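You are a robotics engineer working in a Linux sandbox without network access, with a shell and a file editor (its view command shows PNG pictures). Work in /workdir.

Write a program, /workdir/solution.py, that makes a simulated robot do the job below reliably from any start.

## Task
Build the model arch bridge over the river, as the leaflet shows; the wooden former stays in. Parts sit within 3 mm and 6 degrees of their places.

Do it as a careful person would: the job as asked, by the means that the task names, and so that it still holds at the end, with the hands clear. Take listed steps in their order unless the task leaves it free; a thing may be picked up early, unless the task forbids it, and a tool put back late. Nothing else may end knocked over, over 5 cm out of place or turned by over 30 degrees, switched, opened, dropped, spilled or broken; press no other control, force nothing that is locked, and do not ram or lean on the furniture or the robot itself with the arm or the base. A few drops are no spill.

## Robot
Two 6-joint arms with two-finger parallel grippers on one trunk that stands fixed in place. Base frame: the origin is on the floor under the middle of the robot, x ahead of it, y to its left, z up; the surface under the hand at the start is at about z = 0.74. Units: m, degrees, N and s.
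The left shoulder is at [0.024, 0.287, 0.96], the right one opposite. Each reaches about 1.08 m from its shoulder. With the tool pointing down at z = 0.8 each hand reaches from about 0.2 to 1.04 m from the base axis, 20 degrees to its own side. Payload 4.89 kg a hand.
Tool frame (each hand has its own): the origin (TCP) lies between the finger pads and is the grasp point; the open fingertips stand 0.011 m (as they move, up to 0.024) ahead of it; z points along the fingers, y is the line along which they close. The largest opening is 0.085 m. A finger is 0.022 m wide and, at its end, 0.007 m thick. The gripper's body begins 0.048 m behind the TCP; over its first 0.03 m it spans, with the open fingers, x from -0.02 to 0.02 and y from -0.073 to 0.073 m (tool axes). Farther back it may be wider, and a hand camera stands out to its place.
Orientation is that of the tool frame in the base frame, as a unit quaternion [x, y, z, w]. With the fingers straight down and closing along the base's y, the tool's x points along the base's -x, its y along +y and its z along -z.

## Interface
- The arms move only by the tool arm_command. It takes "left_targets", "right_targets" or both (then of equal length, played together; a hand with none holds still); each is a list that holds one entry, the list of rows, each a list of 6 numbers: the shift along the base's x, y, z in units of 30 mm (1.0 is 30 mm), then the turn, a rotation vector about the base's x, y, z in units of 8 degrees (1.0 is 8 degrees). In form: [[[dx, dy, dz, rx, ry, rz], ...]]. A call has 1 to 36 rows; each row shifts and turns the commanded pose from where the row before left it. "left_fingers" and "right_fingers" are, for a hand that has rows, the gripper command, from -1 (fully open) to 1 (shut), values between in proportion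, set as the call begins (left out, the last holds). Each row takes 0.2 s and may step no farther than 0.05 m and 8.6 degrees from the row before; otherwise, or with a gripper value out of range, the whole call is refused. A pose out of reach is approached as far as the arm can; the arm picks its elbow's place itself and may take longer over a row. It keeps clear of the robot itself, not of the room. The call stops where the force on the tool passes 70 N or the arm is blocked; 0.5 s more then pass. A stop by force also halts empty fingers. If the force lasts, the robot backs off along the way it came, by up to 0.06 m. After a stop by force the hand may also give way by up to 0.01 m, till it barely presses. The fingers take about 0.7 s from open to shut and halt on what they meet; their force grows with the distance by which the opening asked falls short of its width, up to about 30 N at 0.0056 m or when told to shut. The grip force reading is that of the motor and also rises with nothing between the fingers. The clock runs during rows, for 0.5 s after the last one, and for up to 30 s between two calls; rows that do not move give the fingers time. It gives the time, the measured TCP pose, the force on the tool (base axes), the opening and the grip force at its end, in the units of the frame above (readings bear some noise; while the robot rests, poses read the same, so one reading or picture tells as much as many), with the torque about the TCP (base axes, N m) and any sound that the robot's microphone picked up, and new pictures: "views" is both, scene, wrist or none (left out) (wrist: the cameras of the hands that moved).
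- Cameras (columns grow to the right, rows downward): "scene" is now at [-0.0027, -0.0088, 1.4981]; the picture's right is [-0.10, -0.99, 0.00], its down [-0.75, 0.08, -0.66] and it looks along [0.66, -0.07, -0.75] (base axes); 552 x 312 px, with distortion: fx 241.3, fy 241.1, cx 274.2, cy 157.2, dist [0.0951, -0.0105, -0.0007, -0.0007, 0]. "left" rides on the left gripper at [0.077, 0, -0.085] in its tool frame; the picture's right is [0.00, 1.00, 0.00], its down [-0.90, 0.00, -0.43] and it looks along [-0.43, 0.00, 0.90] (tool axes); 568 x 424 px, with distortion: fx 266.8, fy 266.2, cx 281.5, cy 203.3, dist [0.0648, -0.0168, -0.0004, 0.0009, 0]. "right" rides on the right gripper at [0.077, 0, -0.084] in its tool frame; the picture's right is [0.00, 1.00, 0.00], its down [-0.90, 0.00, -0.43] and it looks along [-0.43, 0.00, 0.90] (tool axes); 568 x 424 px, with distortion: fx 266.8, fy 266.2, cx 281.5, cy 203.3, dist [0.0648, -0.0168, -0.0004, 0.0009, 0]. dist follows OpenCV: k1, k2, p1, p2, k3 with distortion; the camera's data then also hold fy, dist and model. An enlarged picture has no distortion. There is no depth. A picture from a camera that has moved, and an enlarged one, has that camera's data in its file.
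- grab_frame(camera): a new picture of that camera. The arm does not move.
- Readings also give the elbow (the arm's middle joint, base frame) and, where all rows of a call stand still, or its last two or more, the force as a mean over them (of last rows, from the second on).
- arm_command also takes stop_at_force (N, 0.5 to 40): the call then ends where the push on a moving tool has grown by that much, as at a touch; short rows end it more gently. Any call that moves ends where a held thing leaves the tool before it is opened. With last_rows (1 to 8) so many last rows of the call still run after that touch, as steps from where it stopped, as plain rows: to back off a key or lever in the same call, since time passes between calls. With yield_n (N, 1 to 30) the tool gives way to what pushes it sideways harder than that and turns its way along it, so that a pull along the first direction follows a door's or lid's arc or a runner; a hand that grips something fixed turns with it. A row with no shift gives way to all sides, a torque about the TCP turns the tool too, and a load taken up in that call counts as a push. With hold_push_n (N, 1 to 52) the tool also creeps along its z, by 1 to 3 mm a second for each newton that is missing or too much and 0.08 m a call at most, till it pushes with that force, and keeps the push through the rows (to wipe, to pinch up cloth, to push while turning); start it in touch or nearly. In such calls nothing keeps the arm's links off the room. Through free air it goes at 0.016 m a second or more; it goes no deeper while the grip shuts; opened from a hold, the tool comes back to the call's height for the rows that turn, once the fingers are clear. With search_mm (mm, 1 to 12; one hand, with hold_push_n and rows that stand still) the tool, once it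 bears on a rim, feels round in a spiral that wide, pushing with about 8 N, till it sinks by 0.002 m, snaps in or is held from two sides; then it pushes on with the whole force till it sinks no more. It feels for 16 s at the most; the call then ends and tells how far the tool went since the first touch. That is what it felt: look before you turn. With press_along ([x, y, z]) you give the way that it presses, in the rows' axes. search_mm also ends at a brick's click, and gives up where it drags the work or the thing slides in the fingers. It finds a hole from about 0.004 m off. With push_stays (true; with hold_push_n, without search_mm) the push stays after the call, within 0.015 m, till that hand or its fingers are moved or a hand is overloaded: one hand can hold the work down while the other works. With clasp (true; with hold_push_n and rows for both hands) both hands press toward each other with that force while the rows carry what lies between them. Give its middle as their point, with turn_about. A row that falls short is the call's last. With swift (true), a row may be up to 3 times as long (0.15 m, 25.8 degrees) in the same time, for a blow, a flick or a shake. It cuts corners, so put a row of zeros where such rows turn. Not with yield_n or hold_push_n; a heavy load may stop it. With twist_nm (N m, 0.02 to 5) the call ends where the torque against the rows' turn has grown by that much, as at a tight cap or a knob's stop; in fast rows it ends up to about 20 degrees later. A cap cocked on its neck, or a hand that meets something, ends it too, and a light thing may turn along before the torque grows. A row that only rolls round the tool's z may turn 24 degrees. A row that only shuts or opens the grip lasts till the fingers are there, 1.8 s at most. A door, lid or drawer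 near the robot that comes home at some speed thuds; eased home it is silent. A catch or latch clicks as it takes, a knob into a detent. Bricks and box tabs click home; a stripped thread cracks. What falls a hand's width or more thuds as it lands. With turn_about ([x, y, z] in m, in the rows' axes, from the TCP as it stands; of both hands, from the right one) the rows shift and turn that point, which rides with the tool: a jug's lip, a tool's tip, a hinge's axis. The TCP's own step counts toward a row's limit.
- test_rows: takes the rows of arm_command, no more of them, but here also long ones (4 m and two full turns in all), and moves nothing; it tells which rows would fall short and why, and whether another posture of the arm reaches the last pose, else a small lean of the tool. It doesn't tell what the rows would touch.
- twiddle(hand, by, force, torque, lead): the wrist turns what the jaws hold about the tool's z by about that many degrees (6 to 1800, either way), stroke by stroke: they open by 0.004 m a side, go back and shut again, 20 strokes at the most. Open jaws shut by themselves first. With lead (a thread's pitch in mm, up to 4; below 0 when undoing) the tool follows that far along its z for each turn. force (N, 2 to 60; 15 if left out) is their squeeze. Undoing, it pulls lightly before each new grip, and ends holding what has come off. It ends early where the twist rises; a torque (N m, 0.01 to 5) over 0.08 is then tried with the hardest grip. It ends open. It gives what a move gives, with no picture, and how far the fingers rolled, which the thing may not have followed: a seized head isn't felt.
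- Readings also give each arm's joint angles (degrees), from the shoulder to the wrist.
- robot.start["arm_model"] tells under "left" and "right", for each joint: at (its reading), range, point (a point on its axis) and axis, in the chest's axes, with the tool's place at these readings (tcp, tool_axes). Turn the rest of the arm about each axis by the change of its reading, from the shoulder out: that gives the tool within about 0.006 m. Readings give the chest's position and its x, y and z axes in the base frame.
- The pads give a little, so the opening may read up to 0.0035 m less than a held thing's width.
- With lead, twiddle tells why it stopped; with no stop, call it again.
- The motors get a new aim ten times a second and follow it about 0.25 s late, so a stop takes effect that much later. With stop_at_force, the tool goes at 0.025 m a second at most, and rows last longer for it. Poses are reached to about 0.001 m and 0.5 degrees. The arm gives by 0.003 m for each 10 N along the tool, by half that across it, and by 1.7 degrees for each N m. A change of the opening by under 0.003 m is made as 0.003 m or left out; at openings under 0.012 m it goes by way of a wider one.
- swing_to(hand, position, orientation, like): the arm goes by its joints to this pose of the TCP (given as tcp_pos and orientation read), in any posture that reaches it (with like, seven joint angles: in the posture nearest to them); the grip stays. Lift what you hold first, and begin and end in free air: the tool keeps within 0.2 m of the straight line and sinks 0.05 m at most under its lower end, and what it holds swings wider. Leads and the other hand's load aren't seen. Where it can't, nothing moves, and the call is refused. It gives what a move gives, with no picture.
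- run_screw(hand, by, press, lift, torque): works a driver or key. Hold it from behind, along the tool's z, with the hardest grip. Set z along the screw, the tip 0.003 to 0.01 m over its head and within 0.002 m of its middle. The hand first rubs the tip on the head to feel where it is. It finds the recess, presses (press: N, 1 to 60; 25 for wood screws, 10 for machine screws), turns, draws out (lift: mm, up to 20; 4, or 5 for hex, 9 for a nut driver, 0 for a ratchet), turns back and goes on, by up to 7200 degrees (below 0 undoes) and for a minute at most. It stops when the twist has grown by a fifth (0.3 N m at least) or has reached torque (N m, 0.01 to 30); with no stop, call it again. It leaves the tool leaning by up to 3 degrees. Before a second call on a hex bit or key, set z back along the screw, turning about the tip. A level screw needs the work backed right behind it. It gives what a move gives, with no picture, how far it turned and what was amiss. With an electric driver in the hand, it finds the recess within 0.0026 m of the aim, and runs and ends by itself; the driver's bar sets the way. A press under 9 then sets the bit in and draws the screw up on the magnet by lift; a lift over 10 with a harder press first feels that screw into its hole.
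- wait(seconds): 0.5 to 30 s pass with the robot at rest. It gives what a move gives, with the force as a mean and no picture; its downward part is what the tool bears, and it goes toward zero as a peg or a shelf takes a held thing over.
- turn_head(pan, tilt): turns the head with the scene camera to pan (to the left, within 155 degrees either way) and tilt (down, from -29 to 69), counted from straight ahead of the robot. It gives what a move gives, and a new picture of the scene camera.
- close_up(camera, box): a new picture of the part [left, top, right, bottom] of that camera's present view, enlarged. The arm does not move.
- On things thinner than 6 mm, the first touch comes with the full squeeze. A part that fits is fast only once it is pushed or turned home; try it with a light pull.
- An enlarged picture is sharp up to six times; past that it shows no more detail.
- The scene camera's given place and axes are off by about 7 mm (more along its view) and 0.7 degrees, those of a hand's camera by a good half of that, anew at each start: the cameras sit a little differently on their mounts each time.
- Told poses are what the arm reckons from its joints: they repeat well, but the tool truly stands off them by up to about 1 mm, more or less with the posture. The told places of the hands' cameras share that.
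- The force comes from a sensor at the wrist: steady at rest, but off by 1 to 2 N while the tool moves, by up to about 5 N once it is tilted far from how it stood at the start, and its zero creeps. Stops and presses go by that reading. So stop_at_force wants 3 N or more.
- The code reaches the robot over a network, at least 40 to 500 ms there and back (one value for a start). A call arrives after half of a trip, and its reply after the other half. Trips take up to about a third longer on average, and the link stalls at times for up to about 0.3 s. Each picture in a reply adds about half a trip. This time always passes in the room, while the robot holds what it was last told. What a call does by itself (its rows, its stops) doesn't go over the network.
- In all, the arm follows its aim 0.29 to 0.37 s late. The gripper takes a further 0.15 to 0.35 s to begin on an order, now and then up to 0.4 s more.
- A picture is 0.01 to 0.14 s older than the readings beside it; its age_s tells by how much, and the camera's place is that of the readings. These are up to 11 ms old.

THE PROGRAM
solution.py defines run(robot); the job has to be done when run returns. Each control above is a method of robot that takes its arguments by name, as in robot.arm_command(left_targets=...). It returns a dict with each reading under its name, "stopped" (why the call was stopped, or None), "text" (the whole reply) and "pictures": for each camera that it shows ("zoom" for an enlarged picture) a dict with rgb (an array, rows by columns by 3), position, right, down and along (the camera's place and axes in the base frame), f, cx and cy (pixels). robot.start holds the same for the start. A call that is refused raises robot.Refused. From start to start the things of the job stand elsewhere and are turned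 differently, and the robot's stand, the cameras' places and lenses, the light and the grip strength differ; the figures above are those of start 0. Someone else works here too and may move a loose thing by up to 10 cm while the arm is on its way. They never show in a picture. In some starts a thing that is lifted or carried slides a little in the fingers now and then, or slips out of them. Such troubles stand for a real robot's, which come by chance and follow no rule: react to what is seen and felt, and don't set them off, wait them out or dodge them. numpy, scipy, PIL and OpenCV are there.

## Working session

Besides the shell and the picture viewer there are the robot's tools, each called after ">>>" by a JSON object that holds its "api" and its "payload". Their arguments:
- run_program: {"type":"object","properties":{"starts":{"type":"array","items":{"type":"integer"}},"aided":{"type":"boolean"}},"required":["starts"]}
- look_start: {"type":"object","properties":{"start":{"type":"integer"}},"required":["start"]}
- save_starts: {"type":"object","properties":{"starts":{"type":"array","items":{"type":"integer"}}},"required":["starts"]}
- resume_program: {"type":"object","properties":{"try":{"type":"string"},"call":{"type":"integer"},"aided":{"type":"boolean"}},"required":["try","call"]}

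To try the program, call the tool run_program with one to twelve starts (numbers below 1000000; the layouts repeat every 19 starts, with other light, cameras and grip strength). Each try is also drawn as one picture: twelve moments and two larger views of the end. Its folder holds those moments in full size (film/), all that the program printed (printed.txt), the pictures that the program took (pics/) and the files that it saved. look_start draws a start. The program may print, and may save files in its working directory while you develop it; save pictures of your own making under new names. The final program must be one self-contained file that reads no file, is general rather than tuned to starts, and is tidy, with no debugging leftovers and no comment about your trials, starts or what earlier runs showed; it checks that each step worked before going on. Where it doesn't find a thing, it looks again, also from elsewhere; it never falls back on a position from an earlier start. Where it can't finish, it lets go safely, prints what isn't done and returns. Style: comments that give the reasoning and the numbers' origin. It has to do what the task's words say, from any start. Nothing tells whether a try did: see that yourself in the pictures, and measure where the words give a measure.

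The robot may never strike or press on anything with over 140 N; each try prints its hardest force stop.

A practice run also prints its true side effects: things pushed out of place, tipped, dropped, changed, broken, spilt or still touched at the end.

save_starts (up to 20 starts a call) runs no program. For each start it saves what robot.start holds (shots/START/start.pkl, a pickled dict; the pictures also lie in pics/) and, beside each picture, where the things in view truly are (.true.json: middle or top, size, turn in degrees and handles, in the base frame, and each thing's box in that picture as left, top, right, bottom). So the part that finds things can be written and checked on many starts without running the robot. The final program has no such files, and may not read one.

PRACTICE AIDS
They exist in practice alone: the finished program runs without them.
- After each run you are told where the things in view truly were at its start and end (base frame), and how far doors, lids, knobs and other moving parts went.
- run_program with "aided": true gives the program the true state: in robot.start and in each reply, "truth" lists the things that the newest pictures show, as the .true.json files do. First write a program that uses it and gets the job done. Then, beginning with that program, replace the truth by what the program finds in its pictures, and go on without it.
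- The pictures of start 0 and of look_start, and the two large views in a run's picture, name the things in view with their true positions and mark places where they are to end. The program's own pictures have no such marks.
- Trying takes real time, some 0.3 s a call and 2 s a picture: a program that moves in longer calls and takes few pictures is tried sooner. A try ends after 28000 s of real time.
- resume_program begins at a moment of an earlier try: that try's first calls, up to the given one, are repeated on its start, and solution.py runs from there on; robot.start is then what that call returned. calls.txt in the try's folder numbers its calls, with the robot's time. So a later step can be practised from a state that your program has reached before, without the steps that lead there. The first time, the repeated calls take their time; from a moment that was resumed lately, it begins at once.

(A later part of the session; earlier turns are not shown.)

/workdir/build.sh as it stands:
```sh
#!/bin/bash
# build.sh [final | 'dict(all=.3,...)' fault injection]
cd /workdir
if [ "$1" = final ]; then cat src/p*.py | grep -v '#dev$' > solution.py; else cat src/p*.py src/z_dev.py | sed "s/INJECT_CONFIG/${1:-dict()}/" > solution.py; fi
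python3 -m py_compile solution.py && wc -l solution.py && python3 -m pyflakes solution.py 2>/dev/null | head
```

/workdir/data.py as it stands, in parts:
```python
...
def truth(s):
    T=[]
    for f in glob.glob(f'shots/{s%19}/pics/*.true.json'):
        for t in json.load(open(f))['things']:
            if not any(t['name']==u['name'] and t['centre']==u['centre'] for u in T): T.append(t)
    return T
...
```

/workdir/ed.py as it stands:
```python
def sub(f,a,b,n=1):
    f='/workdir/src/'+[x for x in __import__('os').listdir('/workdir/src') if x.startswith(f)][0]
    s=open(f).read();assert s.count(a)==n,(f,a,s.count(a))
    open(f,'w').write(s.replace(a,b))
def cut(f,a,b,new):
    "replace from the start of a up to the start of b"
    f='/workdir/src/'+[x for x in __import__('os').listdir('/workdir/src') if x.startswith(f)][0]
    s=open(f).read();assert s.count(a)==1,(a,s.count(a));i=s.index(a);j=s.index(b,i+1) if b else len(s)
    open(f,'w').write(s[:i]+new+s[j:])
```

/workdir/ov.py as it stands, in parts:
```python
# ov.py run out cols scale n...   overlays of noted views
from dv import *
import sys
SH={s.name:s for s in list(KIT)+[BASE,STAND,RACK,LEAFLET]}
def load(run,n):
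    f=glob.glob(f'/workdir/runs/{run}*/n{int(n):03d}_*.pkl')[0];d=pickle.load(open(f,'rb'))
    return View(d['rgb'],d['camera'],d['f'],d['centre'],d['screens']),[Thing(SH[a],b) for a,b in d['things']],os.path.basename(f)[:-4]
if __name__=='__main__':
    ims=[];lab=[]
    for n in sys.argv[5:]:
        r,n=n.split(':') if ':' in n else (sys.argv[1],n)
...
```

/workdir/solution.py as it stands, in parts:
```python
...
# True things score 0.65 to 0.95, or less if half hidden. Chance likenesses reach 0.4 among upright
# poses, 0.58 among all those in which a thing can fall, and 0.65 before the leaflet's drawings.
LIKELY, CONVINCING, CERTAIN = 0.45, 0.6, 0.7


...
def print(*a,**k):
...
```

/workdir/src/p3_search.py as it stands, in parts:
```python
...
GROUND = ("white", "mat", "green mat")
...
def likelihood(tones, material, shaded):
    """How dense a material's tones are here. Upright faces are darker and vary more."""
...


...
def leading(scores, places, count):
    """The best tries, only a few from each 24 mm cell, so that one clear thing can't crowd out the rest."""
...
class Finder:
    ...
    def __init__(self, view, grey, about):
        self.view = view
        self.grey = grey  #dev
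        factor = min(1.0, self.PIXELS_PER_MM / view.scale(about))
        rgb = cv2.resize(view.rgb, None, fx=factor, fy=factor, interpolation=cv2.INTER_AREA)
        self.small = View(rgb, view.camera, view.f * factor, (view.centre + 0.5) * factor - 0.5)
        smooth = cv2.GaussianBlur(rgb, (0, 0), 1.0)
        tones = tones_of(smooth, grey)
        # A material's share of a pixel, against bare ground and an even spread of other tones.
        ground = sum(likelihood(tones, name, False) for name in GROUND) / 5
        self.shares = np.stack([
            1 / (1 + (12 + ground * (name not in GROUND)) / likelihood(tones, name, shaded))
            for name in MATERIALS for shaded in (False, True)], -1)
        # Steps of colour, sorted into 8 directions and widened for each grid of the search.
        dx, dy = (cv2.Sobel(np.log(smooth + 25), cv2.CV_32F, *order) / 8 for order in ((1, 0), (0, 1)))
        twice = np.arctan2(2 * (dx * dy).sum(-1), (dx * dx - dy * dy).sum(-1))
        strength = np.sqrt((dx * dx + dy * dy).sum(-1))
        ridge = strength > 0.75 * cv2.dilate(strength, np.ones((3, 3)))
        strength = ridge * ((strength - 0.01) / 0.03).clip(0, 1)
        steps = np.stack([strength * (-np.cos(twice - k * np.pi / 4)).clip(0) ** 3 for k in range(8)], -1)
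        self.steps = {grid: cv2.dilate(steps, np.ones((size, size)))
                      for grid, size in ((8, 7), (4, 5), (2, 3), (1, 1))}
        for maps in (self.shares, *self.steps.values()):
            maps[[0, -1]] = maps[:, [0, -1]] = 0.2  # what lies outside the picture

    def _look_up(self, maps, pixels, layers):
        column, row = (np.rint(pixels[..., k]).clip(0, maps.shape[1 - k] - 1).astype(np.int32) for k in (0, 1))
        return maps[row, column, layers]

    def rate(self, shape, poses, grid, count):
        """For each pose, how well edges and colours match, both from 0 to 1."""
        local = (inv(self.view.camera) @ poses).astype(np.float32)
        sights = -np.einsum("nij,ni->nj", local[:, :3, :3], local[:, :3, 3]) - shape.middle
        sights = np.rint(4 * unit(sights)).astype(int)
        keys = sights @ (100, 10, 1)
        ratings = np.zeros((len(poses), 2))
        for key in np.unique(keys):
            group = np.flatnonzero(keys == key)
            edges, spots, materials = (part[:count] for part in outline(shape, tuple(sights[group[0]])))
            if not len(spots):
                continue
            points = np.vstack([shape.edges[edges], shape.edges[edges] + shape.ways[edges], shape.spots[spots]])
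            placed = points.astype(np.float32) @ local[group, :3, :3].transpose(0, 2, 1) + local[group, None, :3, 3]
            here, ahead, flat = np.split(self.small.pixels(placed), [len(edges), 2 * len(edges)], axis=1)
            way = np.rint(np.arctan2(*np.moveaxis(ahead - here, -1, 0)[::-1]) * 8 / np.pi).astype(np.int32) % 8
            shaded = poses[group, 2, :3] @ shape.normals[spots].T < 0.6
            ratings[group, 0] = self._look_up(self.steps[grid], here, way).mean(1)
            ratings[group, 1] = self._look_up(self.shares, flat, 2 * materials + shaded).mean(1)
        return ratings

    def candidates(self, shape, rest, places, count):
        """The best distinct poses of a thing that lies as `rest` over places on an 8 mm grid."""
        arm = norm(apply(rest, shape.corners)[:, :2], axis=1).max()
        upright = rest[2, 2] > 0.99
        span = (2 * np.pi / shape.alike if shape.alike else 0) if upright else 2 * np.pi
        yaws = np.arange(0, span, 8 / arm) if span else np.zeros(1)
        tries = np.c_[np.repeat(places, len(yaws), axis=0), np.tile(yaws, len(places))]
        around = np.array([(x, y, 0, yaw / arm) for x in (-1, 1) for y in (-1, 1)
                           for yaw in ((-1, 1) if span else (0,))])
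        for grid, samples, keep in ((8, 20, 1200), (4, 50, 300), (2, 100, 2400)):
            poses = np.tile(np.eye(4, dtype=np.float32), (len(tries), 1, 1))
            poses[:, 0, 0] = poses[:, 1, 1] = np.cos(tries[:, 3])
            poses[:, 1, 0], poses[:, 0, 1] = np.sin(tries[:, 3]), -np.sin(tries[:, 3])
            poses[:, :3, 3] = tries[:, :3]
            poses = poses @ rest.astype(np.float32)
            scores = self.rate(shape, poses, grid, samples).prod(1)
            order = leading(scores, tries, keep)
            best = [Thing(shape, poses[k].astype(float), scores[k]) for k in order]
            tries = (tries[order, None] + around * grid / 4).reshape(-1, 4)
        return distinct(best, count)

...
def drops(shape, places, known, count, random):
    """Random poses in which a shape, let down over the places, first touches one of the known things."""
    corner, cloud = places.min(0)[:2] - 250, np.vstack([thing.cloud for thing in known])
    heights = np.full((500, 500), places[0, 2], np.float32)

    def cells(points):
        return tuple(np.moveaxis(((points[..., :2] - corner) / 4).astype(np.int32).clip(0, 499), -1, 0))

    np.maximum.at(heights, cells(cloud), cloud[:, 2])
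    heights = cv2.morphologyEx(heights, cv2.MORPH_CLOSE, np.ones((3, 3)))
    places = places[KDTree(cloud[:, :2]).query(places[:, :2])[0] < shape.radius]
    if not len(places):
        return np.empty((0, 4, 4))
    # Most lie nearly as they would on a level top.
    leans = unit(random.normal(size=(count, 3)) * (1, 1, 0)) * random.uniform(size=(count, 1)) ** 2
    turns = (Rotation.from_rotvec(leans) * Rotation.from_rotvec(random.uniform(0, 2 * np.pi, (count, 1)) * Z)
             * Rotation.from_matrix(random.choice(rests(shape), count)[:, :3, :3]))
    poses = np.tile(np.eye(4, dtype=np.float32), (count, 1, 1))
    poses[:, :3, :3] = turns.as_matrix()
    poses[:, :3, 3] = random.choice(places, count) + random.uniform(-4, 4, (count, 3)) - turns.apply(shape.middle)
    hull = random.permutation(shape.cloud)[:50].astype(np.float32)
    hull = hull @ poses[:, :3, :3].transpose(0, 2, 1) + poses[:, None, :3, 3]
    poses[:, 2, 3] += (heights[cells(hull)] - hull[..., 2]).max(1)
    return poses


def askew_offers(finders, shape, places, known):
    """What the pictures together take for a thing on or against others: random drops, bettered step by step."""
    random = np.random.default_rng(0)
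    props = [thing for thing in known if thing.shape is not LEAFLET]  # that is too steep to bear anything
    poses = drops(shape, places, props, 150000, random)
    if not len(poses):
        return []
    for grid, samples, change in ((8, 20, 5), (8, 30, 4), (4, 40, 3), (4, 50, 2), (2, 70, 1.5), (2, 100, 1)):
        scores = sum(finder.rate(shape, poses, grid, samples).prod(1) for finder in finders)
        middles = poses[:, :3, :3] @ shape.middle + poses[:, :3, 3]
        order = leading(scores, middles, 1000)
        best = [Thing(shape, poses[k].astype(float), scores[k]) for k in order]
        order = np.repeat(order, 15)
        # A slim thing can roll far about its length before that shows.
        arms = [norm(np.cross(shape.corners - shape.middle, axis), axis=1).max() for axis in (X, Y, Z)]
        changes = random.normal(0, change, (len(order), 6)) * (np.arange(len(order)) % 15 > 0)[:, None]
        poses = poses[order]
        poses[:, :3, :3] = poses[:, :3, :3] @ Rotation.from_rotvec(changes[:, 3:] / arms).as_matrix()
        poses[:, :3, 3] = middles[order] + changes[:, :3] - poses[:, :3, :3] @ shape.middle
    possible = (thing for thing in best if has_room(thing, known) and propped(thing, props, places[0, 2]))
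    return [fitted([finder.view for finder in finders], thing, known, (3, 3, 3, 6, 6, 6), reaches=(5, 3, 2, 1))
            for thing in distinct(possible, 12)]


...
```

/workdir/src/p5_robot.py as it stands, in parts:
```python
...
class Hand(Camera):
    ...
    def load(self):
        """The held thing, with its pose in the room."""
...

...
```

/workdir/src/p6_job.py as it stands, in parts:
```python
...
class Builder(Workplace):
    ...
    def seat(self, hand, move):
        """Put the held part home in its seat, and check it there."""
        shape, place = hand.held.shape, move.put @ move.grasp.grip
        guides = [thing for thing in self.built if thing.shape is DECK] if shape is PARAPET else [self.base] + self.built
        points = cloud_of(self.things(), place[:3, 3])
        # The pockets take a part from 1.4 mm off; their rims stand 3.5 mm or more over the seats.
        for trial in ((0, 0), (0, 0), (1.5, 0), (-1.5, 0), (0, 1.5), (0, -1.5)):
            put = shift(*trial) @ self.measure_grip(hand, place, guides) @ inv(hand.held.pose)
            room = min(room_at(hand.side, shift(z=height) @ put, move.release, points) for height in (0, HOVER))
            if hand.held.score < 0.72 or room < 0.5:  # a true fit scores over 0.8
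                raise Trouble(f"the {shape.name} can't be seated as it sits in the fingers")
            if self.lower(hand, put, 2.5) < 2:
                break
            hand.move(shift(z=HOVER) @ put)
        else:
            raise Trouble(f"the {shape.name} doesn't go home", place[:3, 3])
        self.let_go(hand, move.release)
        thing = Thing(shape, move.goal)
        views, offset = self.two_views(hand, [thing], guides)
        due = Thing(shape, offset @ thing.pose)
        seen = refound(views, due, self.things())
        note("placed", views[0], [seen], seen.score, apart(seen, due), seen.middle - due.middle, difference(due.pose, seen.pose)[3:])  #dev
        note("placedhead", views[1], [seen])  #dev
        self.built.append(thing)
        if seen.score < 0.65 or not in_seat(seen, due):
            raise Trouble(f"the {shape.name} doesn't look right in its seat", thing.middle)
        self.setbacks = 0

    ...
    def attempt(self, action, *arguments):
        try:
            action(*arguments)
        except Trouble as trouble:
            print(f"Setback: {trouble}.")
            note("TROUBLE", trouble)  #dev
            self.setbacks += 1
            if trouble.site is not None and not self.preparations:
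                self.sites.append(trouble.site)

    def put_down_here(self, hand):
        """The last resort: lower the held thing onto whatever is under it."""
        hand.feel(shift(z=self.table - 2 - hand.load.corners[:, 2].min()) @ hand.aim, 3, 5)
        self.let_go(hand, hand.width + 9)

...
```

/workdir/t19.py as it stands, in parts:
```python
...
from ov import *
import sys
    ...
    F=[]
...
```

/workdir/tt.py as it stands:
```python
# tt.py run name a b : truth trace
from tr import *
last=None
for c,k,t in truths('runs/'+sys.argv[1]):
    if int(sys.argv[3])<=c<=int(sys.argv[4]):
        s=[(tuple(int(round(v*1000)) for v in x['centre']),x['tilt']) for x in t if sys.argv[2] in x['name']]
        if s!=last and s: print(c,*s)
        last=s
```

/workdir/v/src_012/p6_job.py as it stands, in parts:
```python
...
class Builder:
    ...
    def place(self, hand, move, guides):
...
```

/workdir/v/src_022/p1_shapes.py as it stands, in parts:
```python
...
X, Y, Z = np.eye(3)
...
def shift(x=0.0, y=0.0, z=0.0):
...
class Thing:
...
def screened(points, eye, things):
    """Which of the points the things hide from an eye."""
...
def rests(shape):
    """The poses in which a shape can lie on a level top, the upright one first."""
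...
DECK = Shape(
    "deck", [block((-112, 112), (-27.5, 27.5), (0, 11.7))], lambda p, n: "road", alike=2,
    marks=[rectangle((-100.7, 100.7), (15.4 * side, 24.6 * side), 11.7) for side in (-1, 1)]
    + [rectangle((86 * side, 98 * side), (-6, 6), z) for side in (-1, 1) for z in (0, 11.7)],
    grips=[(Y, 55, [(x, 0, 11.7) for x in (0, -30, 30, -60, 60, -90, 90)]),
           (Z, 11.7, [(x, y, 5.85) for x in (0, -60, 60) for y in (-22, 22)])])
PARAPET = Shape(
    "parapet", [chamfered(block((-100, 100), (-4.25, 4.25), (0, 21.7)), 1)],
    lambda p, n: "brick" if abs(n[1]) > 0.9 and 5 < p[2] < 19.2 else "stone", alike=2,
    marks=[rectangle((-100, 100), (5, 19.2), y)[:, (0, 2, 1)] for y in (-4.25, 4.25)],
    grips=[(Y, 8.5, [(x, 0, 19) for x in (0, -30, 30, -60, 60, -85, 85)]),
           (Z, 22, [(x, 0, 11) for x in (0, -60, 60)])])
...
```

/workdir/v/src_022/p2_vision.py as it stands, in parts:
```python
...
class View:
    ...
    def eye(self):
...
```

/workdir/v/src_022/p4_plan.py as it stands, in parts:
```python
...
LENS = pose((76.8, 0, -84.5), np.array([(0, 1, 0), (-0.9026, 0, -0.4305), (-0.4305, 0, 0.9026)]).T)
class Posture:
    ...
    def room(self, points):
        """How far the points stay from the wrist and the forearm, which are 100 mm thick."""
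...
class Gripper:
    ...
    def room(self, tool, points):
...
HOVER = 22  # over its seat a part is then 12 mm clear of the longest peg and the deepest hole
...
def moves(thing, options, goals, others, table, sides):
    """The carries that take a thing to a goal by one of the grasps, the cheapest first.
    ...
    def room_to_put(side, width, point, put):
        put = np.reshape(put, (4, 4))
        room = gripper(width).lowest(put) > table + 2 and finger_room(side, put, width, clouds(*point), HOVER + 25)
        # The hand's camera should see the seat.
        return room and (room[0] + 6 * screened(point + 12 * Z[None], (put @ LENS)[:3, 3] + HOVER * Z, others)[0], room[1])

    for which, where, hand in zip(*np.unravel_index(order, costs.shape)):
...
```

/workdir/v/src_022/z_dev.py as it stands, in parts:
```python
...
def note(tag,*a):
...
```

```bash
cd /workdir && python3 - <<'E'
from ed import *
sub('p3','''poses, 0.58 among all those in which a thing can fall, and 0.65 before the leaflet's drawings.
LIKELY, CONVINCING, CERTAIN = 0.45, 0.6, 0.7
''','''poses, 0.58 among all those in which a thing can fall, and 0.7 for the plain keystone on plain stone.
LIKELY, CONVINCING, CERTAIN = 0.45, 0.6, 0.75
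''')
E
./build.sh final; awk 'length>120{print NR": "length": "$0}' solution.py; python3 - <<'E'
import ast,collections,re
s=open('/workdir/solution.py').read();t=ast.parse(s)
names=collections.Counter(re.findall(r'[A-Za-z_][A-Za-z_0-9]*',s))
for n in ast.walk(t):
    if isinstance(n,(ast.FunctionDef,ast.ClassDef)) and names[n.name]<2: print('unused',n.name)
    if isinstance(n,ast.Assign):
        for x in ast.walk(n.targets[0]):
            k=x.id if isinstance(x,ast.Name) else x.attr if isinstance(x,ast.Attribute) else None
            if k and names[k]<2: print('unused var',k)
E
grep -n -i "start\b.*[0-9]\|trial\|earlier\|run \|runs\|#dev\|note(" solution.py | grep "#\|\"\"\"\|note(" | head -20
```

```text
2160 solution.py
1189: 123:         return room and (room[0] + 6 * screened(point + 12 * Z[None], (put @ LENS)[:3, 3] + HOVER * Z, others)[0], room[1])
1814: 123:             offers.append(moves(thing, found, goals, [other for other in others if other is not thing], self.table, sides))
1992: 121:         guides = [thing for thing in self.built if thing.shape is DECK] if shape is PARAPET else [self.base] + self.built
unused run
294:# A part's x runs along the bridge (outward for abutment and spandrel), its y
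915:# The links are those of robot.start["arm_model"]; side is 1 left and -1 right.
1499:        """The option that asks for an opening; the command runs from 85.2 mm down to 0."""
```

```bash
cd /workdir && python3 - <<'E'
from ed import *
sub('p4','''        # The hand's camera should see the seat.
        return room and (room[0] + 6 * screened(point + 12 * Z[None], (put @ LENS)[:3, 3] + HOVER * Z, others)[0], room[1])
''','''        if not room:
            return None
        blind = screened(point + 12 * Z[None], (put @ LENS)[:3, 3] + HOVER * Z, others)[0]
        return room[0] + 6 * blind, room[1]  # the hand's camera should see the seat
''')
sub('p6','''            offers.append(moves(thing, found, goals, [other for other in others if other is not thing], self.table, sides))
''','''            rest = [other for other in others if other is not thing]
            offers.append(moves(thing, found, goals, rest, self.table, sides))
''')
sub('p6','''        guides = [thing for thing in self.built if thing.shape is DECK] if shape is PARAPET else [self.base] + self.built
''','''        # A parapet goes where the deck's grooves are, the rest by the base and what stands on it.
        guides = [thing for thing in [self.base] + self.built if thing.shape is DECK or shape is not PARAPET]
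''')
sub('p6','for trial in ((0, 0), (0, 0)','for sidestep in ((0, 0), (0, 0)')
sub('p6','shift(*trial)','shift(*sidestep)')
sub('p6','''            if trouble.site is not None and not self.preparations:
                self.sites.append(trouble.site)
''','''            if trouble.site is not None and not self.preparations:
                self.sites.append(trouble.site)
        except (ValueError, cv2.error) as error:  # a picture with nothing to fit mustn't end the job
            print(f"Setback: a picture couldn't be read ({error}).")
            import traceback; note("CRASH", traceback.format_exc())  #dev
            self.setbacks += 1
''')
E
./build.sh 'dict(all=.13,tree=.3,keystone=.25,most=3,at=(.05,.7),seed=7)'
```

```text
2246 solution.py
```

>>> {"api": "run_program", "payload": {"starts": [49,50,51,52,53,54,55,56], "aided": true}}

```text
start 49: the simulator could not run this start; take another

start 50: the program ran to its end; ended at 1445 s after 466 calls; force stops 0; side effects: none; picture: runs/023_start50/film.png
truly, at the start (base frame, m): brick abutment middle [0.722, 0.298, 0.765], turned -147.0 degrees; curved brick spandrel middle [0.618, 0.275, 0.763], turned 120.0 degrees; brick abutment middle [0.732, -0.187, 0.765], turned -104.0 degrees; curved brick spandrel middle [0.8, -0.145, 0.763], turned 91.0 degrees; wooden arch former middle [0.906, 0.26, 0.77], turned 91.0 degrees; brick arch segment middle [0.629, 0.11, 0.749], turned -138.0 degrees; brick arch segment middle [0.553, -0.176, 0.749], turned 50.0 degrees; brick arch segment middle [0.844, 0.272, 0.749], turned -168.0 degrees; brick arch segment middle [0.621, -0.017, 0.749], turned 62.0 degrees; keystone middle [0.696, -0.075, 0.749], turned 100.0 degrees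; road deck middle [0.941, 0.07, 0.746], turned -90.0 degrees; parapet wall middle [0.72, 0.104, 0.751], turned 88.0 degrees; parapet wall middle [0.886, 0.059, 0.751], turned -90.0 degrees; model poplar tree middle [0.924, -0.157, 0.791], turned 136.0 degrees; model poplar tree middle [0.577, -0.086, 0.791], turned -1.0 degrees; plastered partition middle [0.711, -0.333, 0.79], turned -90.0 degrees
truly, at the end (base frame, m): brick abutment middle [0.806, 0.15, 0.773], turned 90.0 degrees; curved brick spandrel middle [0.806, 0.001, 0.815], turned -90.0 degrees; brick abutment middle [0.806, -0.01, 0.773], turned -90.0 degrees; curved brick spandrel middle [0.806, 0.138, 0.815], turned 90.0 degrees; wooden arch former middle [0.806, 0.069, 0.78], turned 90.0 degrees; brick arch segment middle [0.806, 0.118, 0.797], turned -90.0 degrees; brick arch segment middle [0.806, 0.021, 0.797], turned -90.0 degrees; brick arch segment middle [0.806, 0.043, 0.813], turned -90.0 degrees; brick arch segment middle [0.806, 0.096, 0.813], turned -90.0 degrees; keystone middle [0.806, 0.069, 0.819], turned 90.0 degrees; road deck middle [0.806, 0.069, 0.834], turned -90.0 degrees; parapet wall middle [0.786, 0.069, 0.846], turned -90.0 degrees; parapet wall middle [0.826, 0.069, 0.846], turned -90.0 degrees; model poplar tree middle [0.859, -0.022, 0.795], turned 101.0 degrees; model poplar tree middle [0.86, 0.162, 0.795], turned -10.0 degrees

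start 51: the simulator could not run this start; take another

start 52: the program ran to its end; ended at 2434 s after 732 calls; force stops 0; side effects: none; picture: runs/023_start52/film.png
truly, at the start (base frame, m): brick abutment middle [0.853, 0.138, 0.765], turned 15.0 degrees; curved brick spandrel middle [0.601, 0.089, 0.763], turned 1.0 degrees; brick abutment middle [0.576, -0.257, 0.765], turned 162.0 degrees; curved brick spandrel middle [0.876, -0.306, 0.763], turned -92.0 degrees; wooden arch former middle [0.968, 0.116, 0.77], turned -127.0 degrees; brick arch segment middle [0.748, 0.046, 0.749], turned -111.0 degrees; brick arch segment middle [0.75, -0.042, 0.749], turned 22.0 degrees; brick arch segment middle [0.674, -0.044, 0.749], turned 24.0 degrees; brick arch segment middle [0.57, -0.163, 0.749], turned -8.0 degrees; keystone middle [1.0, -0.318, 0.749], turned 120.0 degrees; road deck middle [1.0, -0.11, 0.746], turned -91.0 degrees; parapet wall middle [0.863, 0.219, 0.751], turned -8.0 degrees; parapet wall middle [0.862, -0.384, 0.751], turned -7.0 degrees; model poplar tree middle [0.746, -0.146, 0.791], turned 136.0 degrees; model poplar tree middle [0.678, -0.124, 0.791], turned -91.0 degrees; plastered partition middle [0.761, -0.483, 0.79], turned -90.0 degrees
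truly, at the end (base frame, m): brick abutment middle [0.856, 0.0, 0.773], turned 90.0 degrees; curved brick spandrel middle [0.856, -0.147, 0.815], turned -90.0 degrees; brick abutment middle [0.856, -0.16, 0.773], turned -90.0 degrees; curved brick spandrel middle [0.856, -0.011, 0.815], turned 90.0 degrees; wooden arch former middle [0.856, -0.08, 0.78], turned -90.0 degrees; brick arch segment middle [0.855, -0.032, 0.797], turned 90.0 degrees; brick arch segment middle [0.856, -0.053, 0.813], turned 90.0 degrees; brick arch segment middle [0.857, -0.128, 0.797], turned 90.0 degrees; brick arch segment middle [0.855, -0.107, 0.813], turned 90.0 degrees; keystone middle [0.855, -0.079, 0.819], turned -90.0 degrees; road deck middle [0.856, -0.078, 0.834], turned 90.0 degrees; parapet wall middle [0.875, -0.078, 0.846], turned -90.0 degrees; parapet wall middle [0.835, -0.078, 0.846], turned 90.0 degrees; model poplar tree middle [0.909, -0.172, 0.795], turned -171.0 degrees; model poplar tree middle [0.909, 0.012, 0.795], turned -152.0 degrees

start 53: the program ran to its end; ended at 1536 s after 507 calls; force stops 0; side effects: none; picture: runs/023_start53/film.png
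truly, at the start (base frame, m): brick abutment middle [0.634, 0.303, 0.765], turned 178.0 degrees; curved brick spandrel middle [0.85, 0.257, 0.763], turned 64.0 degrees; brick abutment middle [0.725, -0.27, 0.765], turned -136.0 degrees; curved brick spandrel middle [0.54, -0.305, 0.763], turned 52.0 degrees; wooden arch former middle [0.779, 0.229, 0.77], turned -90.0 degrees; brick arch segment middle [0.634, 0.235, 0.749], turned -41.0 degrees; brick arch segment middle [0.655, -0.154, 0.749], turned 64.0 degrees; brick arch segment middle [0.719, 0.238, 0.749], turned 158.0 degrees; brick arch segment middle [0.609, 0.142, 0.749], turned 92.0 degrees; keystone middle [0.53, 0.058, 0.749], turned 79.0 degrees; road deck middle [0.842, -0.066, 0.746], turned -89.0 degrees; parapet wall middle [0.512, 0.211, 0.751], turned 69.0 degrees; parapet wall middle [0.554, -0.132, 0.751], turned -99.0 degrees; model poplar tree middle [0.8, -0.313, 0.791], turned 173.0 degrees; model poplar tree middle [0.727, -0.17, 0.791], turned 53.0 degrees; brick gable middle [0.68, -0.383, 0.79], turned -90.0 degrees
truly, at the end (base frame, m): brick abutment middle [0.706, -0.06, 0.773], turned -90.0 degrees; curved brick spandrel middle [0.706, -0.048, 0.815], turned -90.0 degrees; brick abutment middle [0.706, 0.1, 0.773], turned 90.0 degrees; curved brick spandrel middle [0.706, 0.089, 0.815], turned 90.0 degrees; wooden arch former middle [0.706, 0.02, 0.78], turned 90.0 degrees; brick arch segment middle [0.706, 0.068, 0.797], turned 90.0 degrees; brick arch segment middle [0.706, 0.047, 0.813], turned 90.0 degrees; brick arch segment middle [0.706, -0.007, 0.813], turned -90.0 degrees; brick arch segment middle [0.707, -0.029, 0.797], turned 90.0 degrees; keystone middle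 [0.706, 0.019, 0.819], turned -90.0 degrees; road deck middle [0.705, 0.021, 0.834], turned -90.0 degrees; parapet wall middle [0.685, 0.02, 0.846], turned -90.0 degrees; parapet wall middle [0.725, 0.021, 0.846], turned 90.0 degrees; model poplar tree middle [0.76, 0.112, 0.795], turned -167.0 degrees; model poplar tree middle [0.76, -0.071, 0.795], turned -100.0 degrees; door panel middle [0.611, -0.473, 0.775], turned -90.0 degrees

start 54: the simulator could not run this start; take another

start 55: the program ran to its end; ended at 3527 s after 1080 calls; force stops 0; side effects: none; picture: runs/023_start55/film.png
truly, at the start (base frame, m): brick abutment middle [0.617, 0.293, 0.765], turned 90.0 degrees; curved brick spandrel middle [0.685, 0.332, 0.763], turned 84.0 degrees; brick abutment middle [0.62, -0.114, 0.765], turned -110.0 degrees; curved brick spandrel middle [0.698, -0.08, 0.763], turned 92.0 degrees; wooden arch former middle [0.824, 0.329, 0.77], turned 157.0 degrees; brick arch segment middle [0.585, 0.184, 0.749], turned -152.0 degrees; brick arch segment middle [0.469, -0.106, 0.749], turned -170.0 degrees; brick arch segment middle [0.496, 0.269, 0.749], turned -28.0 degrees; brick arch segment middle [0.615, 0.012, 0.749], turned 3.0 degrees; keystone middle [0.624, 0.116, 0.749], turned -172.0 degrees; road deck middle [0.835, 0.109, 0.746], turned -89.0 degrees; parapet wall middle [0.695, 0.416, 0.751], turned 4.0 degrees; parapet wall middle [0.763, -0.214, 0.751], turned 1.0 degrees; model poplar tree middle [0.841, -0.045, 0.791], turned 71.0 degrees; model poplar tree middle [0.829, -0.144, 0.791], turned 41.0 degrees; brick gable middle [0.68, -0.283, 0.79], turned -90.0 degrees
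truly, at the end (base frame, m): brick abutment middle [0.706, 0.2, 0.773], turned 90.0 degrees; curved brick spandrel middle [0.706, 0.188, 0.815], turned 90.0 degrees; brick abutment middle [0.706, 0.04, 0.773], turned -90.0 degrees; curved brick spandrel middle [0.706, 0.052, 0.815], turned -90.0 degrees; wooden arch former middle [0.706, 0.12, 0.78], turned 90.0 degrees; brick arch segment middle [0.706, 0.072, 0.797], turned -90.0 degrees; brick arch segment middle [0.707, 0.147, 0.813], turned -90.0 degrees; brick arch segment middle [0.705, 0.093, 0.813], turned -90.0 degrees; brick arch segment middle [0.706, 0.168, 0.797], turned -90.0 degrees; keystone middle [0.706, 0.12, 0.819], turned -90.0 degrees; road deck middle [0.706, 0.12, 0.834], turned -90.0 degrees; parapet wall middle [0.726, 0.12, 0.846], turned -90.0 degrees; parapet wall middle [0.686, 0.12, 0.846], turned -90.0 degrees; model poplar tree middle [0.759, 0.028, 0.795], turned 27.0 degrees; model poplar tree middle [0.748, 0.097, 0.769], turned -16.0 degrees; door panel middle [0.611, -0.373, 0.775], turned -90.0 degrees
Not done: 1 x tree.

start 56: the program ran to its end; ended at 1137 s after 365 calls; force stops 0; side effects: none; picture: runs/023_start56/film.png
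truly, at the start (base frame, m): brick abutment middle [0.546, 0.176, 0.765], turned -162.0 degrees; curved brick spandrel middle [0.829, 0.344, 0.763], turned -165.0 degrees; brick abutment middle [0.578, -0.109, 0.765], turned 35.0 degrees; curved brick spandrel middle [0.783, -0.1, 0.763], turned 116.0 degrees; wooden arch former middle [0.646, 0.194, 0.77], turned -66.0 degrees; brick arch segment middle [0.686, 0.383, 0.749], turned 171.0 degrees; brick arch segment middle [0.663, -0.11, 0.749], turned -118.0 degrees; brick arch segment middle [0.942, 0.253, 0.749], turned -141.0 degrees; brick arch segment middle [0.708, 0.302, 0.749], turned 52.0 degrees; keystone middle [0.615, 0.081, 0.749], turned -150.0 degrees; road deck middle [0.941, 0.092, 0.746], turned -92.0 degrees; parapet wall middle [0.819, 0.406, 0.751], turned -2.0 degrees; parapet wall middle [0.881, -0.186, 0.751], turned 3.0 degrees; model poplar tree middle [0.862, 0.268, 0.791], turned 111.0 degrees; model poplar tree middle [0.989, -0.136, 0.791], turned -165.0 degrees; plastered partition middle [0.711, -0.283, 0.79], turned -90.0 degrees
truly, at the end (base frame, m): brick abutment middle [0.806, 0.04, 0.773], turned -90.0 degrees; curved brick spandrel middle [0.806, 0.188, 0.815], turned 90.0 degrees; brick abutment middle [0.806, 0.2, 0.773], turned 90.0 degrees; curved brick spandrel middle [0.806, 0.052, 0.815], turned -90.0 degrees; wooden arch former middle [0.806, 0.12, 0.78], turned 90.0 degrees; brick arch segment middle [0.806, 0.147, 0.813], turned 90.0 degrees; brick arch segment middle [0.807, 0.168, 0.797], turned 90.0 degrees; brick arch segment middle [0.805, 0.093, 0.813], turned 90.0 degrees; brick arch segment middle [0.806, 0.071, 0.797], turned 90.0 degrees; keystone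 middle [0.806, 0.119, 0.819], turned -90.0 degrees; road deck middle [0.806, 0.119, 0.834], turned -90.0 degrees; parapet wall middle [0.786, 0.119, 0.846], turned 90.0 degrees; parapet wall middle [0.826, 0.119, 0.846], turned 90.0 degrees; model poplar tree middle [0.859, 0.212, 0.795], turned -85.0 degrees; model poplar tree middle [0.86, 0.028, 0.795], turned 1.0 degrees
```

```bash
cd /workdir; ls -d runs/023*; ls runs/023_start49 2>/dev/null | head -5; python3 tr.py 023; W=140 ./lg.sh 023_start55 | grep -v "missing #[0-9]* \[\]" | tail -48
```

```text
runs/023_start49
runs/023_start50
runs/023_start51
runs/023_start52
runs/023_start53
runs/023_start54
runs/023_start55
runs/023_start56
log.txt
n001_base.pkl
n002_calibrate.pkl
n003_calibrate.pkl
n004_calibrate.pkl
023_start49 ab99.0 ab99.0 sp99.0 sp99.0 fo99.0 se99.0 se99.0 se99.0 se99.0 ke99.0 de99.0 wa99.0 wa99.0 tr99.0 tr99.0
023_start50 ab0.5 ab0.5 sp0.5 sp0.8 fo0.8 se0.5 se0.4 se0.5 se0.4 ke0.8 de0.8 wa0.8 wa0.8 tr0.5 tr0.7
023_start51 ab99.0 ab99.0 sp99.0 sp99.0 fo99.0 se99.0 se99.0 se99.0 se99.0 ke99.0 de99.0 wa99.0 wa99.0 tr99.0 tr99.0
023_start52 ab0.5 ab0.5 sp1.3 sp1.3 fo0.5 se0.7 se1.6 se0.8 se0.6 ke1.4 de2.3 wa2.3 wa2.3 tr0.7/1 tr0.7
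023_start53 ab0.5 ab0.5 sp1.3 sp0.5 fo0.5 se0.5 se1.4 se0.8 se0.4 ke0.8 de1.4 wa1.4 wa0.7 tr0.5/1 tr1.3/1
023_start54 ab99.0 ab99.0 sp99.0 sp99.0 fo10.4 se99.0 se99.0 se99.0 se99.0 ke99.0 de99.0 wa99.0 wa99.0 tr99.0 tr99.0
023_start55 ab0.5 ab0.5 sp0.5 sp0.5 fo0.5 se0.5 se0.9 se1.5 se0.6 ke0.5 de0.5 wa0.5 wa0.5 tr99.0 tr0.7
023_start56 ab0.5 ab0.5 sp0.5 sp0.5 fo0.5 se1.4 se0.4 se0.8 se0.6 ke0.8 de0.8 wa0.8 wa0.8 tr0.7 tr0.5
659/2625 missing #158 tree 0.58 [750 94 786]; [0]
685/2705 doubtful tree 0.54 [748 97 768]
685/2741 TROUBLE no tree can be brought to its seat
700/2784 missing #166 tree 0.58 [749 97 768]; [1]
709/2805 missing #168 tree 0.56 [753 92 781]; [0]
715/2825 missing #169 tree 0.63 [751 89 789]; [0]
728/2868 missing #171 tree 0.49 [737 54 799]; [0]
741/2907 doubtful tree 0.58 [751 89 788]
741/2930 move tree left [751 89 788] 0 18 to [505 80 740] [-0.29 -0.04 -0.96] [0.17 0.29 -0.94] 38 43
746/2953 confirm #174 0.32 0.61 [-1.32 -5.05 -1.91]
746/2953 TROUBLE the tree isn't where it was thought to be
762/2983 missing #178 tree 0.55 [749 97 768]; [1]
771/3002 missing #180 tree 0.62 [754 101 780]; [0]
777/3019 missing #181 tree 0.55 [748 97 767]; [1]
790/3056 missing #183 tree 0.49 [737 56 793]; [0]
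803/3098 doubtful tree 0.52 [754 100 780]
803/3109 move tree left [754 100 780] 0 17 to [505 100 740] [-0.41 -0.03 -0.91] [-0.33 -0.09 -0.94] 43 43
806/3125 confirm #186 0.32 0.58 [2.31 -2.5 20]
806/3125 TROUBLE the tree isn't where it was thought to be
820/3158 missing #190 tree 0.58 [749 97 769]; [1]
829/3185 missing #192 tree 0.57 [753 92 781]; [0]
837/3208 missing #193 tree 0.61 [749 93 787]; [0]
850/3251 missing #195 tree 0.45 [738 48 807]; [0]
863/3294 doubtful tree 0.46 [748 93 787]
863/3526 drag tree left [752 87 863 ] [0.26 -0. -0.97] [22 19 0. ]
868/3560 press [0.4 -0.2 -0.1] [0.74 0.17 -1.91 -0.14 -0.17 0.21]
869/3562 TROUBLE the fingertips felt no tree
886/3604 missing #202 tree 0.57 [749 97 769]; [1]
895/3630 missing #204 tree 0.57 [754 101 780]; [0]
901/3653 missing #205 tree 0.54 [751 90 789]; [0]
916/3703 missing #207 tree 0.45 [738 55 798]; [0]
929/3748 doubtful tree 0.45 [738 55 798]
929/3896 drag tree left [744 42 873] [0.26 -0. -0.97] [74 28 0. ]
932/3926 TROUBLE the tree lies a little elsewhere
932/4060 drag tree left [743 47 873] [0.26 -0. -0.97] [74 28 0. ]
934/4084 confirm #211 0.48 0.75 [2.48 0.59 -9.66]
936/4089 press [0.5 0.1 0.1] [0.24 -0.54 -2.69 0.07 0.07 0.36]
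937/4090 TROUBLE the fingertips felt no tree
952/4126 missing #215 tree 0.56 [748 82 798]; [0]
961/4150 missing #217 tree 0.55 [754 98 798]; [0]
967/4172 missing #218 tree 0.55 [750 94 789]; [0]
995/4277 missing #223 tree 0.56 [748 82 798]; [0]
1005/4313 missing #225 tree 0.51 [753 92 782]; [0]
1011/4335 missing #226 tree 0.50 [748 97 770]; [1]
1047/4453 missing #232 tree 0.53 [753 92 781]; [0]
1053/4475 missing #233 tree 0.55 [750 93 786]; [0]
1079/4564 TROUBLE no tree is to be seen
1080/4572 end 14
```

```bash
cd /workdir && for s in 49 51 54; do echo == $s; tail -4 runs/023_start$s/log.txt | cut -c1-220; ls runs/023_start$s | grep -v pkl | tr '\n' ' '; done; W=150 ./lg.sh 023_start55 | grep -n "INJECT tree" ; W=150 ./lg.sh 023_start55 | grep -A22 "INJECT tree" | cut -c1-150
```

```text
== 49
[25 96s 56r] calibrate #9 0.97
[30 114s 64r] calibrate #10 0.97
[33 124s 70r] calibrate #11 0.94
[33 124s 70r] mounts [ 0.25 -4.16 -5.12  0.4  -0.25  0.18  1.49  1.34 -5.46 -0.18  0.19 -0.09 -0.28  0.96  0.19  1.1   0.14 -0.53  0.18] 0.97 [717.18 -29.57 746.94] 90.08
log.txt pics printed.txt solution.py == 51
[25 93s 55r] calibrate #9 0.98
[28 106s 61r] calibrate #10 0.96
[31 118s 67r] calibrate #11 0.95
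[31 118s 67r] mounts [ 3.38 -0.55  0.39  0.07 -0.18  0.33  0.43  1.39 -7.28  0.46  0.08 -0.33 -0.96  0.71  0.98  3.61 -0.39 -0.56 -0.61] 0.97 [817.2  -80.14 747.73] 90.05
log.txt pics printed.txt solution.py == 54
[27 94s 53r] calibrate #9 0.98
[30 107s 59r] calibrate #10 0.97
[33 117s 64r] calibrate #11 0.95
[33 117s 65r] mounts [-1.58  2.81  5.15  0.12  0.01  0.13  3.08 -0.38  1.41 -0.11 -0.54  0.38 -0.27 -0.62  0.48  0.22 -0.23  0.2   0.05] 0.97 [717.38 -29.34 747.23] 89.97
log.txt pics printed.txt solution.py 
```

```bash
cd /workdir && for s in 49 51 54; do echo == $s; cat runs/023_start$s/printed.txt | tail -3 | cut -c1-300; ls -l --time-style=full-iso runs/023_start$s/pics | tail -2;ls -l --time-style=full-iso runs/023_start$s/ | awk '{print $7,$9}' | sort | sed -n '2p;$p'; python3 - <<E
import pickle
f=open('runs/023_start$s/truth.pkl','rb');c=None
try:
    while 1: c=pickle.load(f)[0]
except Exception as e: print('last call',c)
E
done; for s in 50 52 53 55 56; do ls -l --time-style=full-iso runs/023_start$s/ | awk '{print $7,$9}' | sort | sed -n '2p;$p' | tr '\n' ' '; grep -m1 -n survey runs/023_start$s/log.txt | cut -c1-40; done; free -m; df -h /workdir | tail -1; du -sh runs; ls -d runs/*start3[13]; cat /sys/fs/cgroup/memory.max /sys/fs/cgroup/memory.events 2>/dev/null
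```

```text
== 49
-rw-r--r-- 1 agent agent    193 1970-01-01 00:00:00.000000000 +0000 067_zoom.json
-rw-r--r-- 1 agent agent 194172 1970-01-01 00:00:00.000000000 +0000 067_zoom.png
09:37:51.762129305 solution.py
09:39:20.322882120 truth.pkl
last call 49
== 51
-rw-r--r-- 1 agent agent    195 1970-01-01 00:00:00.000000000 +0000 064_zoom.json
-rw-r--r-- 1 agent agent 202963 1970-01-01 00:00:00.000000000 +0000 064_zoom.png
09:38:01.103452289 solution.py
09:39:29.638882460 truth.pkl
last call 47
== 54
-rw-r--r-- 1 agent agent    178 1970-01-01 00:00:00.000000000 +0000 065_zoom.json
-rw-r--r-- 1 agent agent 214784 1970-01-01 00:00:00.000000000 +0000 065_zoom.png
09:38:00.571201160 solution.py
09:39:22.726882208 truth.pkl
last call 49
00:00:00.000000000 calls.txt 10:13:41.978957472 film 13:[55 161s 744r] survey #12 base 0.71 [
00:00:00.000000000 calls.txt 10:39:13.083013432 film 13:[49 149s 750r] survey #12 base 0.89 [
00:00:00.000000000 calls.txt 10:13:47.722957682 film 13:[51 149s 747r] survey #12 base 0.92 [
00:00:00.000000000 calls.txt 10:55:07.947048332 film 13:[47 137s 714r] survey #12 base 0.76 [
00:00:00.000000000 calls.txt 10:05:37.874939778 film 13:[51 154s 744r] survey #12 base 0.74 [
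               total        used        free      shared  buff/cache   available
Mem:            3984         360        2825          13        1041        3624
Swap:              0           0           0
/dev/vda        252G   11G   71G  14% /
9.4G	runsls: cannot access 'runs/*start3[13]': No such file or directory
```

```bash
cd /workdir && python3 - <<'E'
from ed import *
sub('p3','''        self.shares = np.stack([
            1 / (1 + (12 + ground * (name not in GROUND)) / likelihood(tones, name, shaded))
            for name in MATERIALS for shaded in (False, True)], -1)
''','''        self.shares = self._packed(1 / (1 + (12 + ground * (name not in GROUND)) / likelihood(tones, name, shaded))
                                   for name in MATERIALS for shaded in (False, True))
''')
sub('p3','''        steps = np.stack([strength * (-np.cos(twice - k * np.pi / 4)).clip(0) ** 3 for k in range(8)], -1)
''','''        steps = self._packed(strength * (-np.cos(twice - k * np.pi / 4)).clip(0) ** 3 for k in range(8))
''')
sub('p3','''            maps[[0, -1]] = maps[:, [0, -1]] = 0.2  # what lies outside the picture

''','''            maps[[0, -1]] = maps[:, [0, -1]] = 51  # what lies outside the picture counts as 0.2

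    @staticmethod
    def _packed(layers):
        """Layers of values from 0 to 1, as bytes to save memory."""
        return np.stack([np.rint(255 * layer).astype(np.uint8) for layer in layers], -1)

''')
sub('p3','''        return maps[row, column, layers]
''','''        return maps[row, column, layers] / np.float32(255)
''')
sub('p3','''        local = (inv(self.view.camera) @ poses).astype(np.float32)
''','''        local = inv(self.view.camera).astype(np.float32) @ poses
''')
sub('p3','''        for grid, samples, keep in ((8, 20, 1200), (4, 50, 300), (2, 100, 2400)):
            poses = np.tile(np.eye(4, dtype=np.float32), (len(tries), 1, 1))
            poses[:, 0, 0] = poses[:, 1, 1] = np.cos(tries[:, 3])
            poses[:, 1, 0], poses[:, 0, 1] = np.sin(tries[:, 3]), -np.sin(tries[:, 3])
            poses[:, :3, 3] = tries[:, :3]
            poses = poses @ rest.astype(np.float32)
            scores = self.rate(shape, poses, grid, samples).prod(1)
            order = leading(scores, tries, keep)
            best = [Thing(shape, poses[k].astype(float), scores[k]) for k in order]
            tries''','''
        def poses(batch):
            turned = np.tile(np.eye(4, dtype=np.float32), (len(batch), 1, 1))
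            turned[:, 0, 0] = turned[:, 1, 1] = np.cos(batch[:, 3])
            turned[:, 1, 0], turned[:, 0, 1] = np.sin(batch[:, 3]), -np.sin(batch[:, 3])
            turned[:, :3, 3] = batch[:, :3]
            return turned @ rest.astype(np.float32)

        for grid, samples, keep in ((8, 20, 1200), (4, 50, 300), (2, 100, 2400)):
            scores = np.concatenate([self.rate(shape, poses(batch), grid, samples)
                                     for batch in np.array_split(tries, len(tries) // 50000 + 1)])
            order = leading(scores, tries, keep)
            best = [Thing(shape, place.astype(float)) for place in poses(tries[order])]
            tries''')
sub('p3','''        """For each pose, how well edges and colours match, both from 0 to 1."""''','''        """For each pose, how well edges and colours match, from 0 to 1."""''')
sub('p3','''        ratings = np.zeros((len(poses), 2))
''','''        ratings = np.zeros(len(poses))
''')
sub('p3','''            ratings[group, 0] = self._look_up(self.steps[grid], here, way).mean(1)
            ratings[group, 1] = self._look_up(self.shares, flat, 2 * materials + shaded).mean(1)
''','''            ratings[group] = (self._look_up(self.steps[grid], here, way).mean(1)
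                              * self._look_up(self.shares, flat, 2 * materials + shaded).mean(1))
''')
sub('p3','''finder.rate(shape, poses, grid, samples).prod(1) for''','''finder.rate(shape, poses, grid, samples) for''')
sub('p3','''        best = [Thing(shape, poses[k].astype(float), scores[k]) for k in order]
        order = np.repeat''','''        best = [Thing(shape, poses[k].astype(float)) for k in order]
        order = np.repeat''')
sub('p3','''    hull = hull @ poses[:, :3, :3].transpose(0, 2, 1) + poses[:, None, :3, 3]
    poses[:, 2, 3] += (heights[cells(hull)] - hull[..., 2]).max(1)
''','''    for batch in np.array_split(poses, 15):
        points = hull @ batch[:, :3, :3].transpose(0, 2, 1) + batch[:, None, :3, 3]
        batch[:, 2, 3] += (heights[cells(points)] - points[..., 2]).max(1)
''')
sub('p3','''             * Rotation.from_matrix(random.choice(rests(shape), count)[:, :3, :3]))
''','''             * Rotation.from_matrix(np.array(rests(shape))[:, :3, :3])[random.integers(len(rests(shape)), size=count)])
''')
E
./build.sh; python3 t32.py 023_start50; /usr/bin/time -f %MKB python3 t21.py 022_start41:87 2>&1 | cut -c1-200; python3 ov.py 023_start55 v/o.png 3 0.55 163 164 165
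```

```text
2255 solution.py
import 1s cpu 97 MB
(807, 1054, 3) (413, 540, 3)
(818, 1045, 3) (466, 595, 3)
(545, 1072, 3) (540, 1062, 3)
finders 2s cpu 253 MB
leaflet 2s cpu 263 MB
rack 5s cpu 263 MB
kit 24s cpu 263 MB
4 15 [0.84, 0.78, 0.89, 0.85, 0.81, 0.84, 0.67, 0.79, 0.78, 0.91, 0.8, 0.92, 0.9, 0.83, 0.8]
bash: line 267: /usr/bin/time: No such file or directory
```

```bash
cd /workdir && grep -n "tree" runs/023_start55/log.txt | grep -v "survey\|recheck tree False 0.[78]" | cut -c1-170 | sed 's/  */ /g' | head -24; python3 tt.py 023_start55 tree 400 700 | tail -14
```

```text
37:[83 231s 839r] recheck tree False 0.00 0.00 0.00 0.00 0.00 False
190:[306 832s 1404r] move tree right [841.17 -44.97 791.18] 0 0.02 to [759.52 27.88 744.18] [-0. 0. -1.] [ 0. 0. -1.] 43.80 43.80
200:[323 878s 1454r] move tree left [ 829.3 -144.55 791.18] 0 3.33 to [759.64 211.88 744.18] [ 0.19 -0.22 -0.96] [-0.29 0. -0.96] 43.80 43.80
204:[334 930s 1485r] TROUBLE the tree is no longer in the fingers
223:[431 1282s 1858r] TROUBLE no tree is to be seen
229:[455 1352s 1930r] missing #119 tree 0.60 [753. 94. 782.]; [0]
235:[487 1465s 2042r] doubtful tree 0.60 [753.07 93.97 781.7 ]
236:[487 1465s 2043r] recheck tree True 0.75 2.09 0.96 0.48 0.36 False
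244:[487 1465s 2053r] move tree left [753.07 93.97 781.7 ] 0 6.77 to [505.57 100.03 740.17] [-0.21 -0.09 -0.97] [-0.12 0.03 -0.99] 43.80 43.80
246:[490 1500s 2072r] TROUBLE the tree isn't where it was thought to be
258:[545 1670s 2258r] recheck tree True 0.79 2.10 0.95 0.35 0.31 False
281:[629 1956s 2543r] TROUBLE no tree is to be seen
285:[644 2000s 2579r] missing #155 tree 0.59 [749. 97. 769.]; [1]
287:[653 2020s 2604r] missing #157 tree 0.51 [753. 92. 780.]; [0]
288:[659 2042s 2625r] missing #158 tree 0.58 [750. 94. 786.]; [0]
293:[685 2132s 2705r] doubtful tree 0.54 [748.65 97.02 768.76]
294:[685 2132s 2705r] recheck tree True 0.76 2.09 0.96 0.48 0.42 False
302:[685 2132s 2741r] TROUBLE no tree can be brought to its seat
306:[700 2200s 2784r] missing #166 tree 0.58 [749. 97. 768.]; [1]
308:[709 2219s 2805r] missing #168 tree 0.56 [753. 92. 781.]; [0]
309:[715 2241s 2825r] missing #169 tree 0.63 [751. 89. 789.]; [0]
311:[728 2288s 2868r] missing #171 tree 0.49 [737. 54. 799.]; [0]
314:[741 2330s 2907r] doubtful tree 0.58 [751.01 89.31 788.59]
315:[741 2330s 2908r] recheck tree True 0.75 2.09 0.96 0.45 0.35 False
400 ((759, 28, 795), 0) ((748, 97, 769), 88)
```

```bash
cd /workdir && cat ov.py | head -30; ls runs/023_start55/n1[0-2]*.pkl | sed 's/.*\/n//' | tr '\n' ' '; python3 ov.py 023_start55 v/o.png 3 0.5 152 153 154 157 158 119
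```

```text
# ov.py run out cols scale n...   overlays of noted views
from dv import *
import sys
SH={s.name:s for s in list(KIT)+[BASE,STAND,RACK,LEAFLET]}
def load(run,n):
    f=glob.glob(f'/workdir/runs/{run}*/n{int(n):03d}_*.pkl')[0];d=pickle.load(open(f,'rb'))
    return View(d['rgb'],d['camera'],d['f'],d['centre'],d['screens']),[Thing(SH[a],b) for a,b in d['things']],os.path.basename(f)[:-4]
if __name__=='__main__':
    ims=[];lab=[]
    for n in sys.argv[5:]:
        r,n=n.split(':') if ':' in n else (sys.argv[1],n)
        v,T,l=load(r,n);v.rgb=255*(v.rgb/255)**.8;ims.append(draw(v,T,1) if T else v.rgb.astype(np.uint8));lab.append(l)
    show(ims,sys.argv[2],int(sys.argv[3]),float(sys.argv[4]),lab)
100_missing.pkl 101_missing.pkl 102_missing.pkl 103_missing.pkl 104_missing.pkl 105_missing.pkl 106_missing.pkl 107_missing.pkl 108_missing.pkl 109_missing.pkl 110_missing.pkl 111_missing.pkl 112_missing.pkl 113_missing.pkl 114_stock.pkl 115_stock.pkl 116_stock.pkl 117_missing.pkl 118_missing.pkl 119_missing.pkl 120_missing.pkl 121_missing.pkl 122_missing.pkl 123_missing.pkl 124_missing.pkl 125_confirm.pkl 126_stock.pkl 127_stock.pkl 128_stock.pkl 129_missing.pkl 
```

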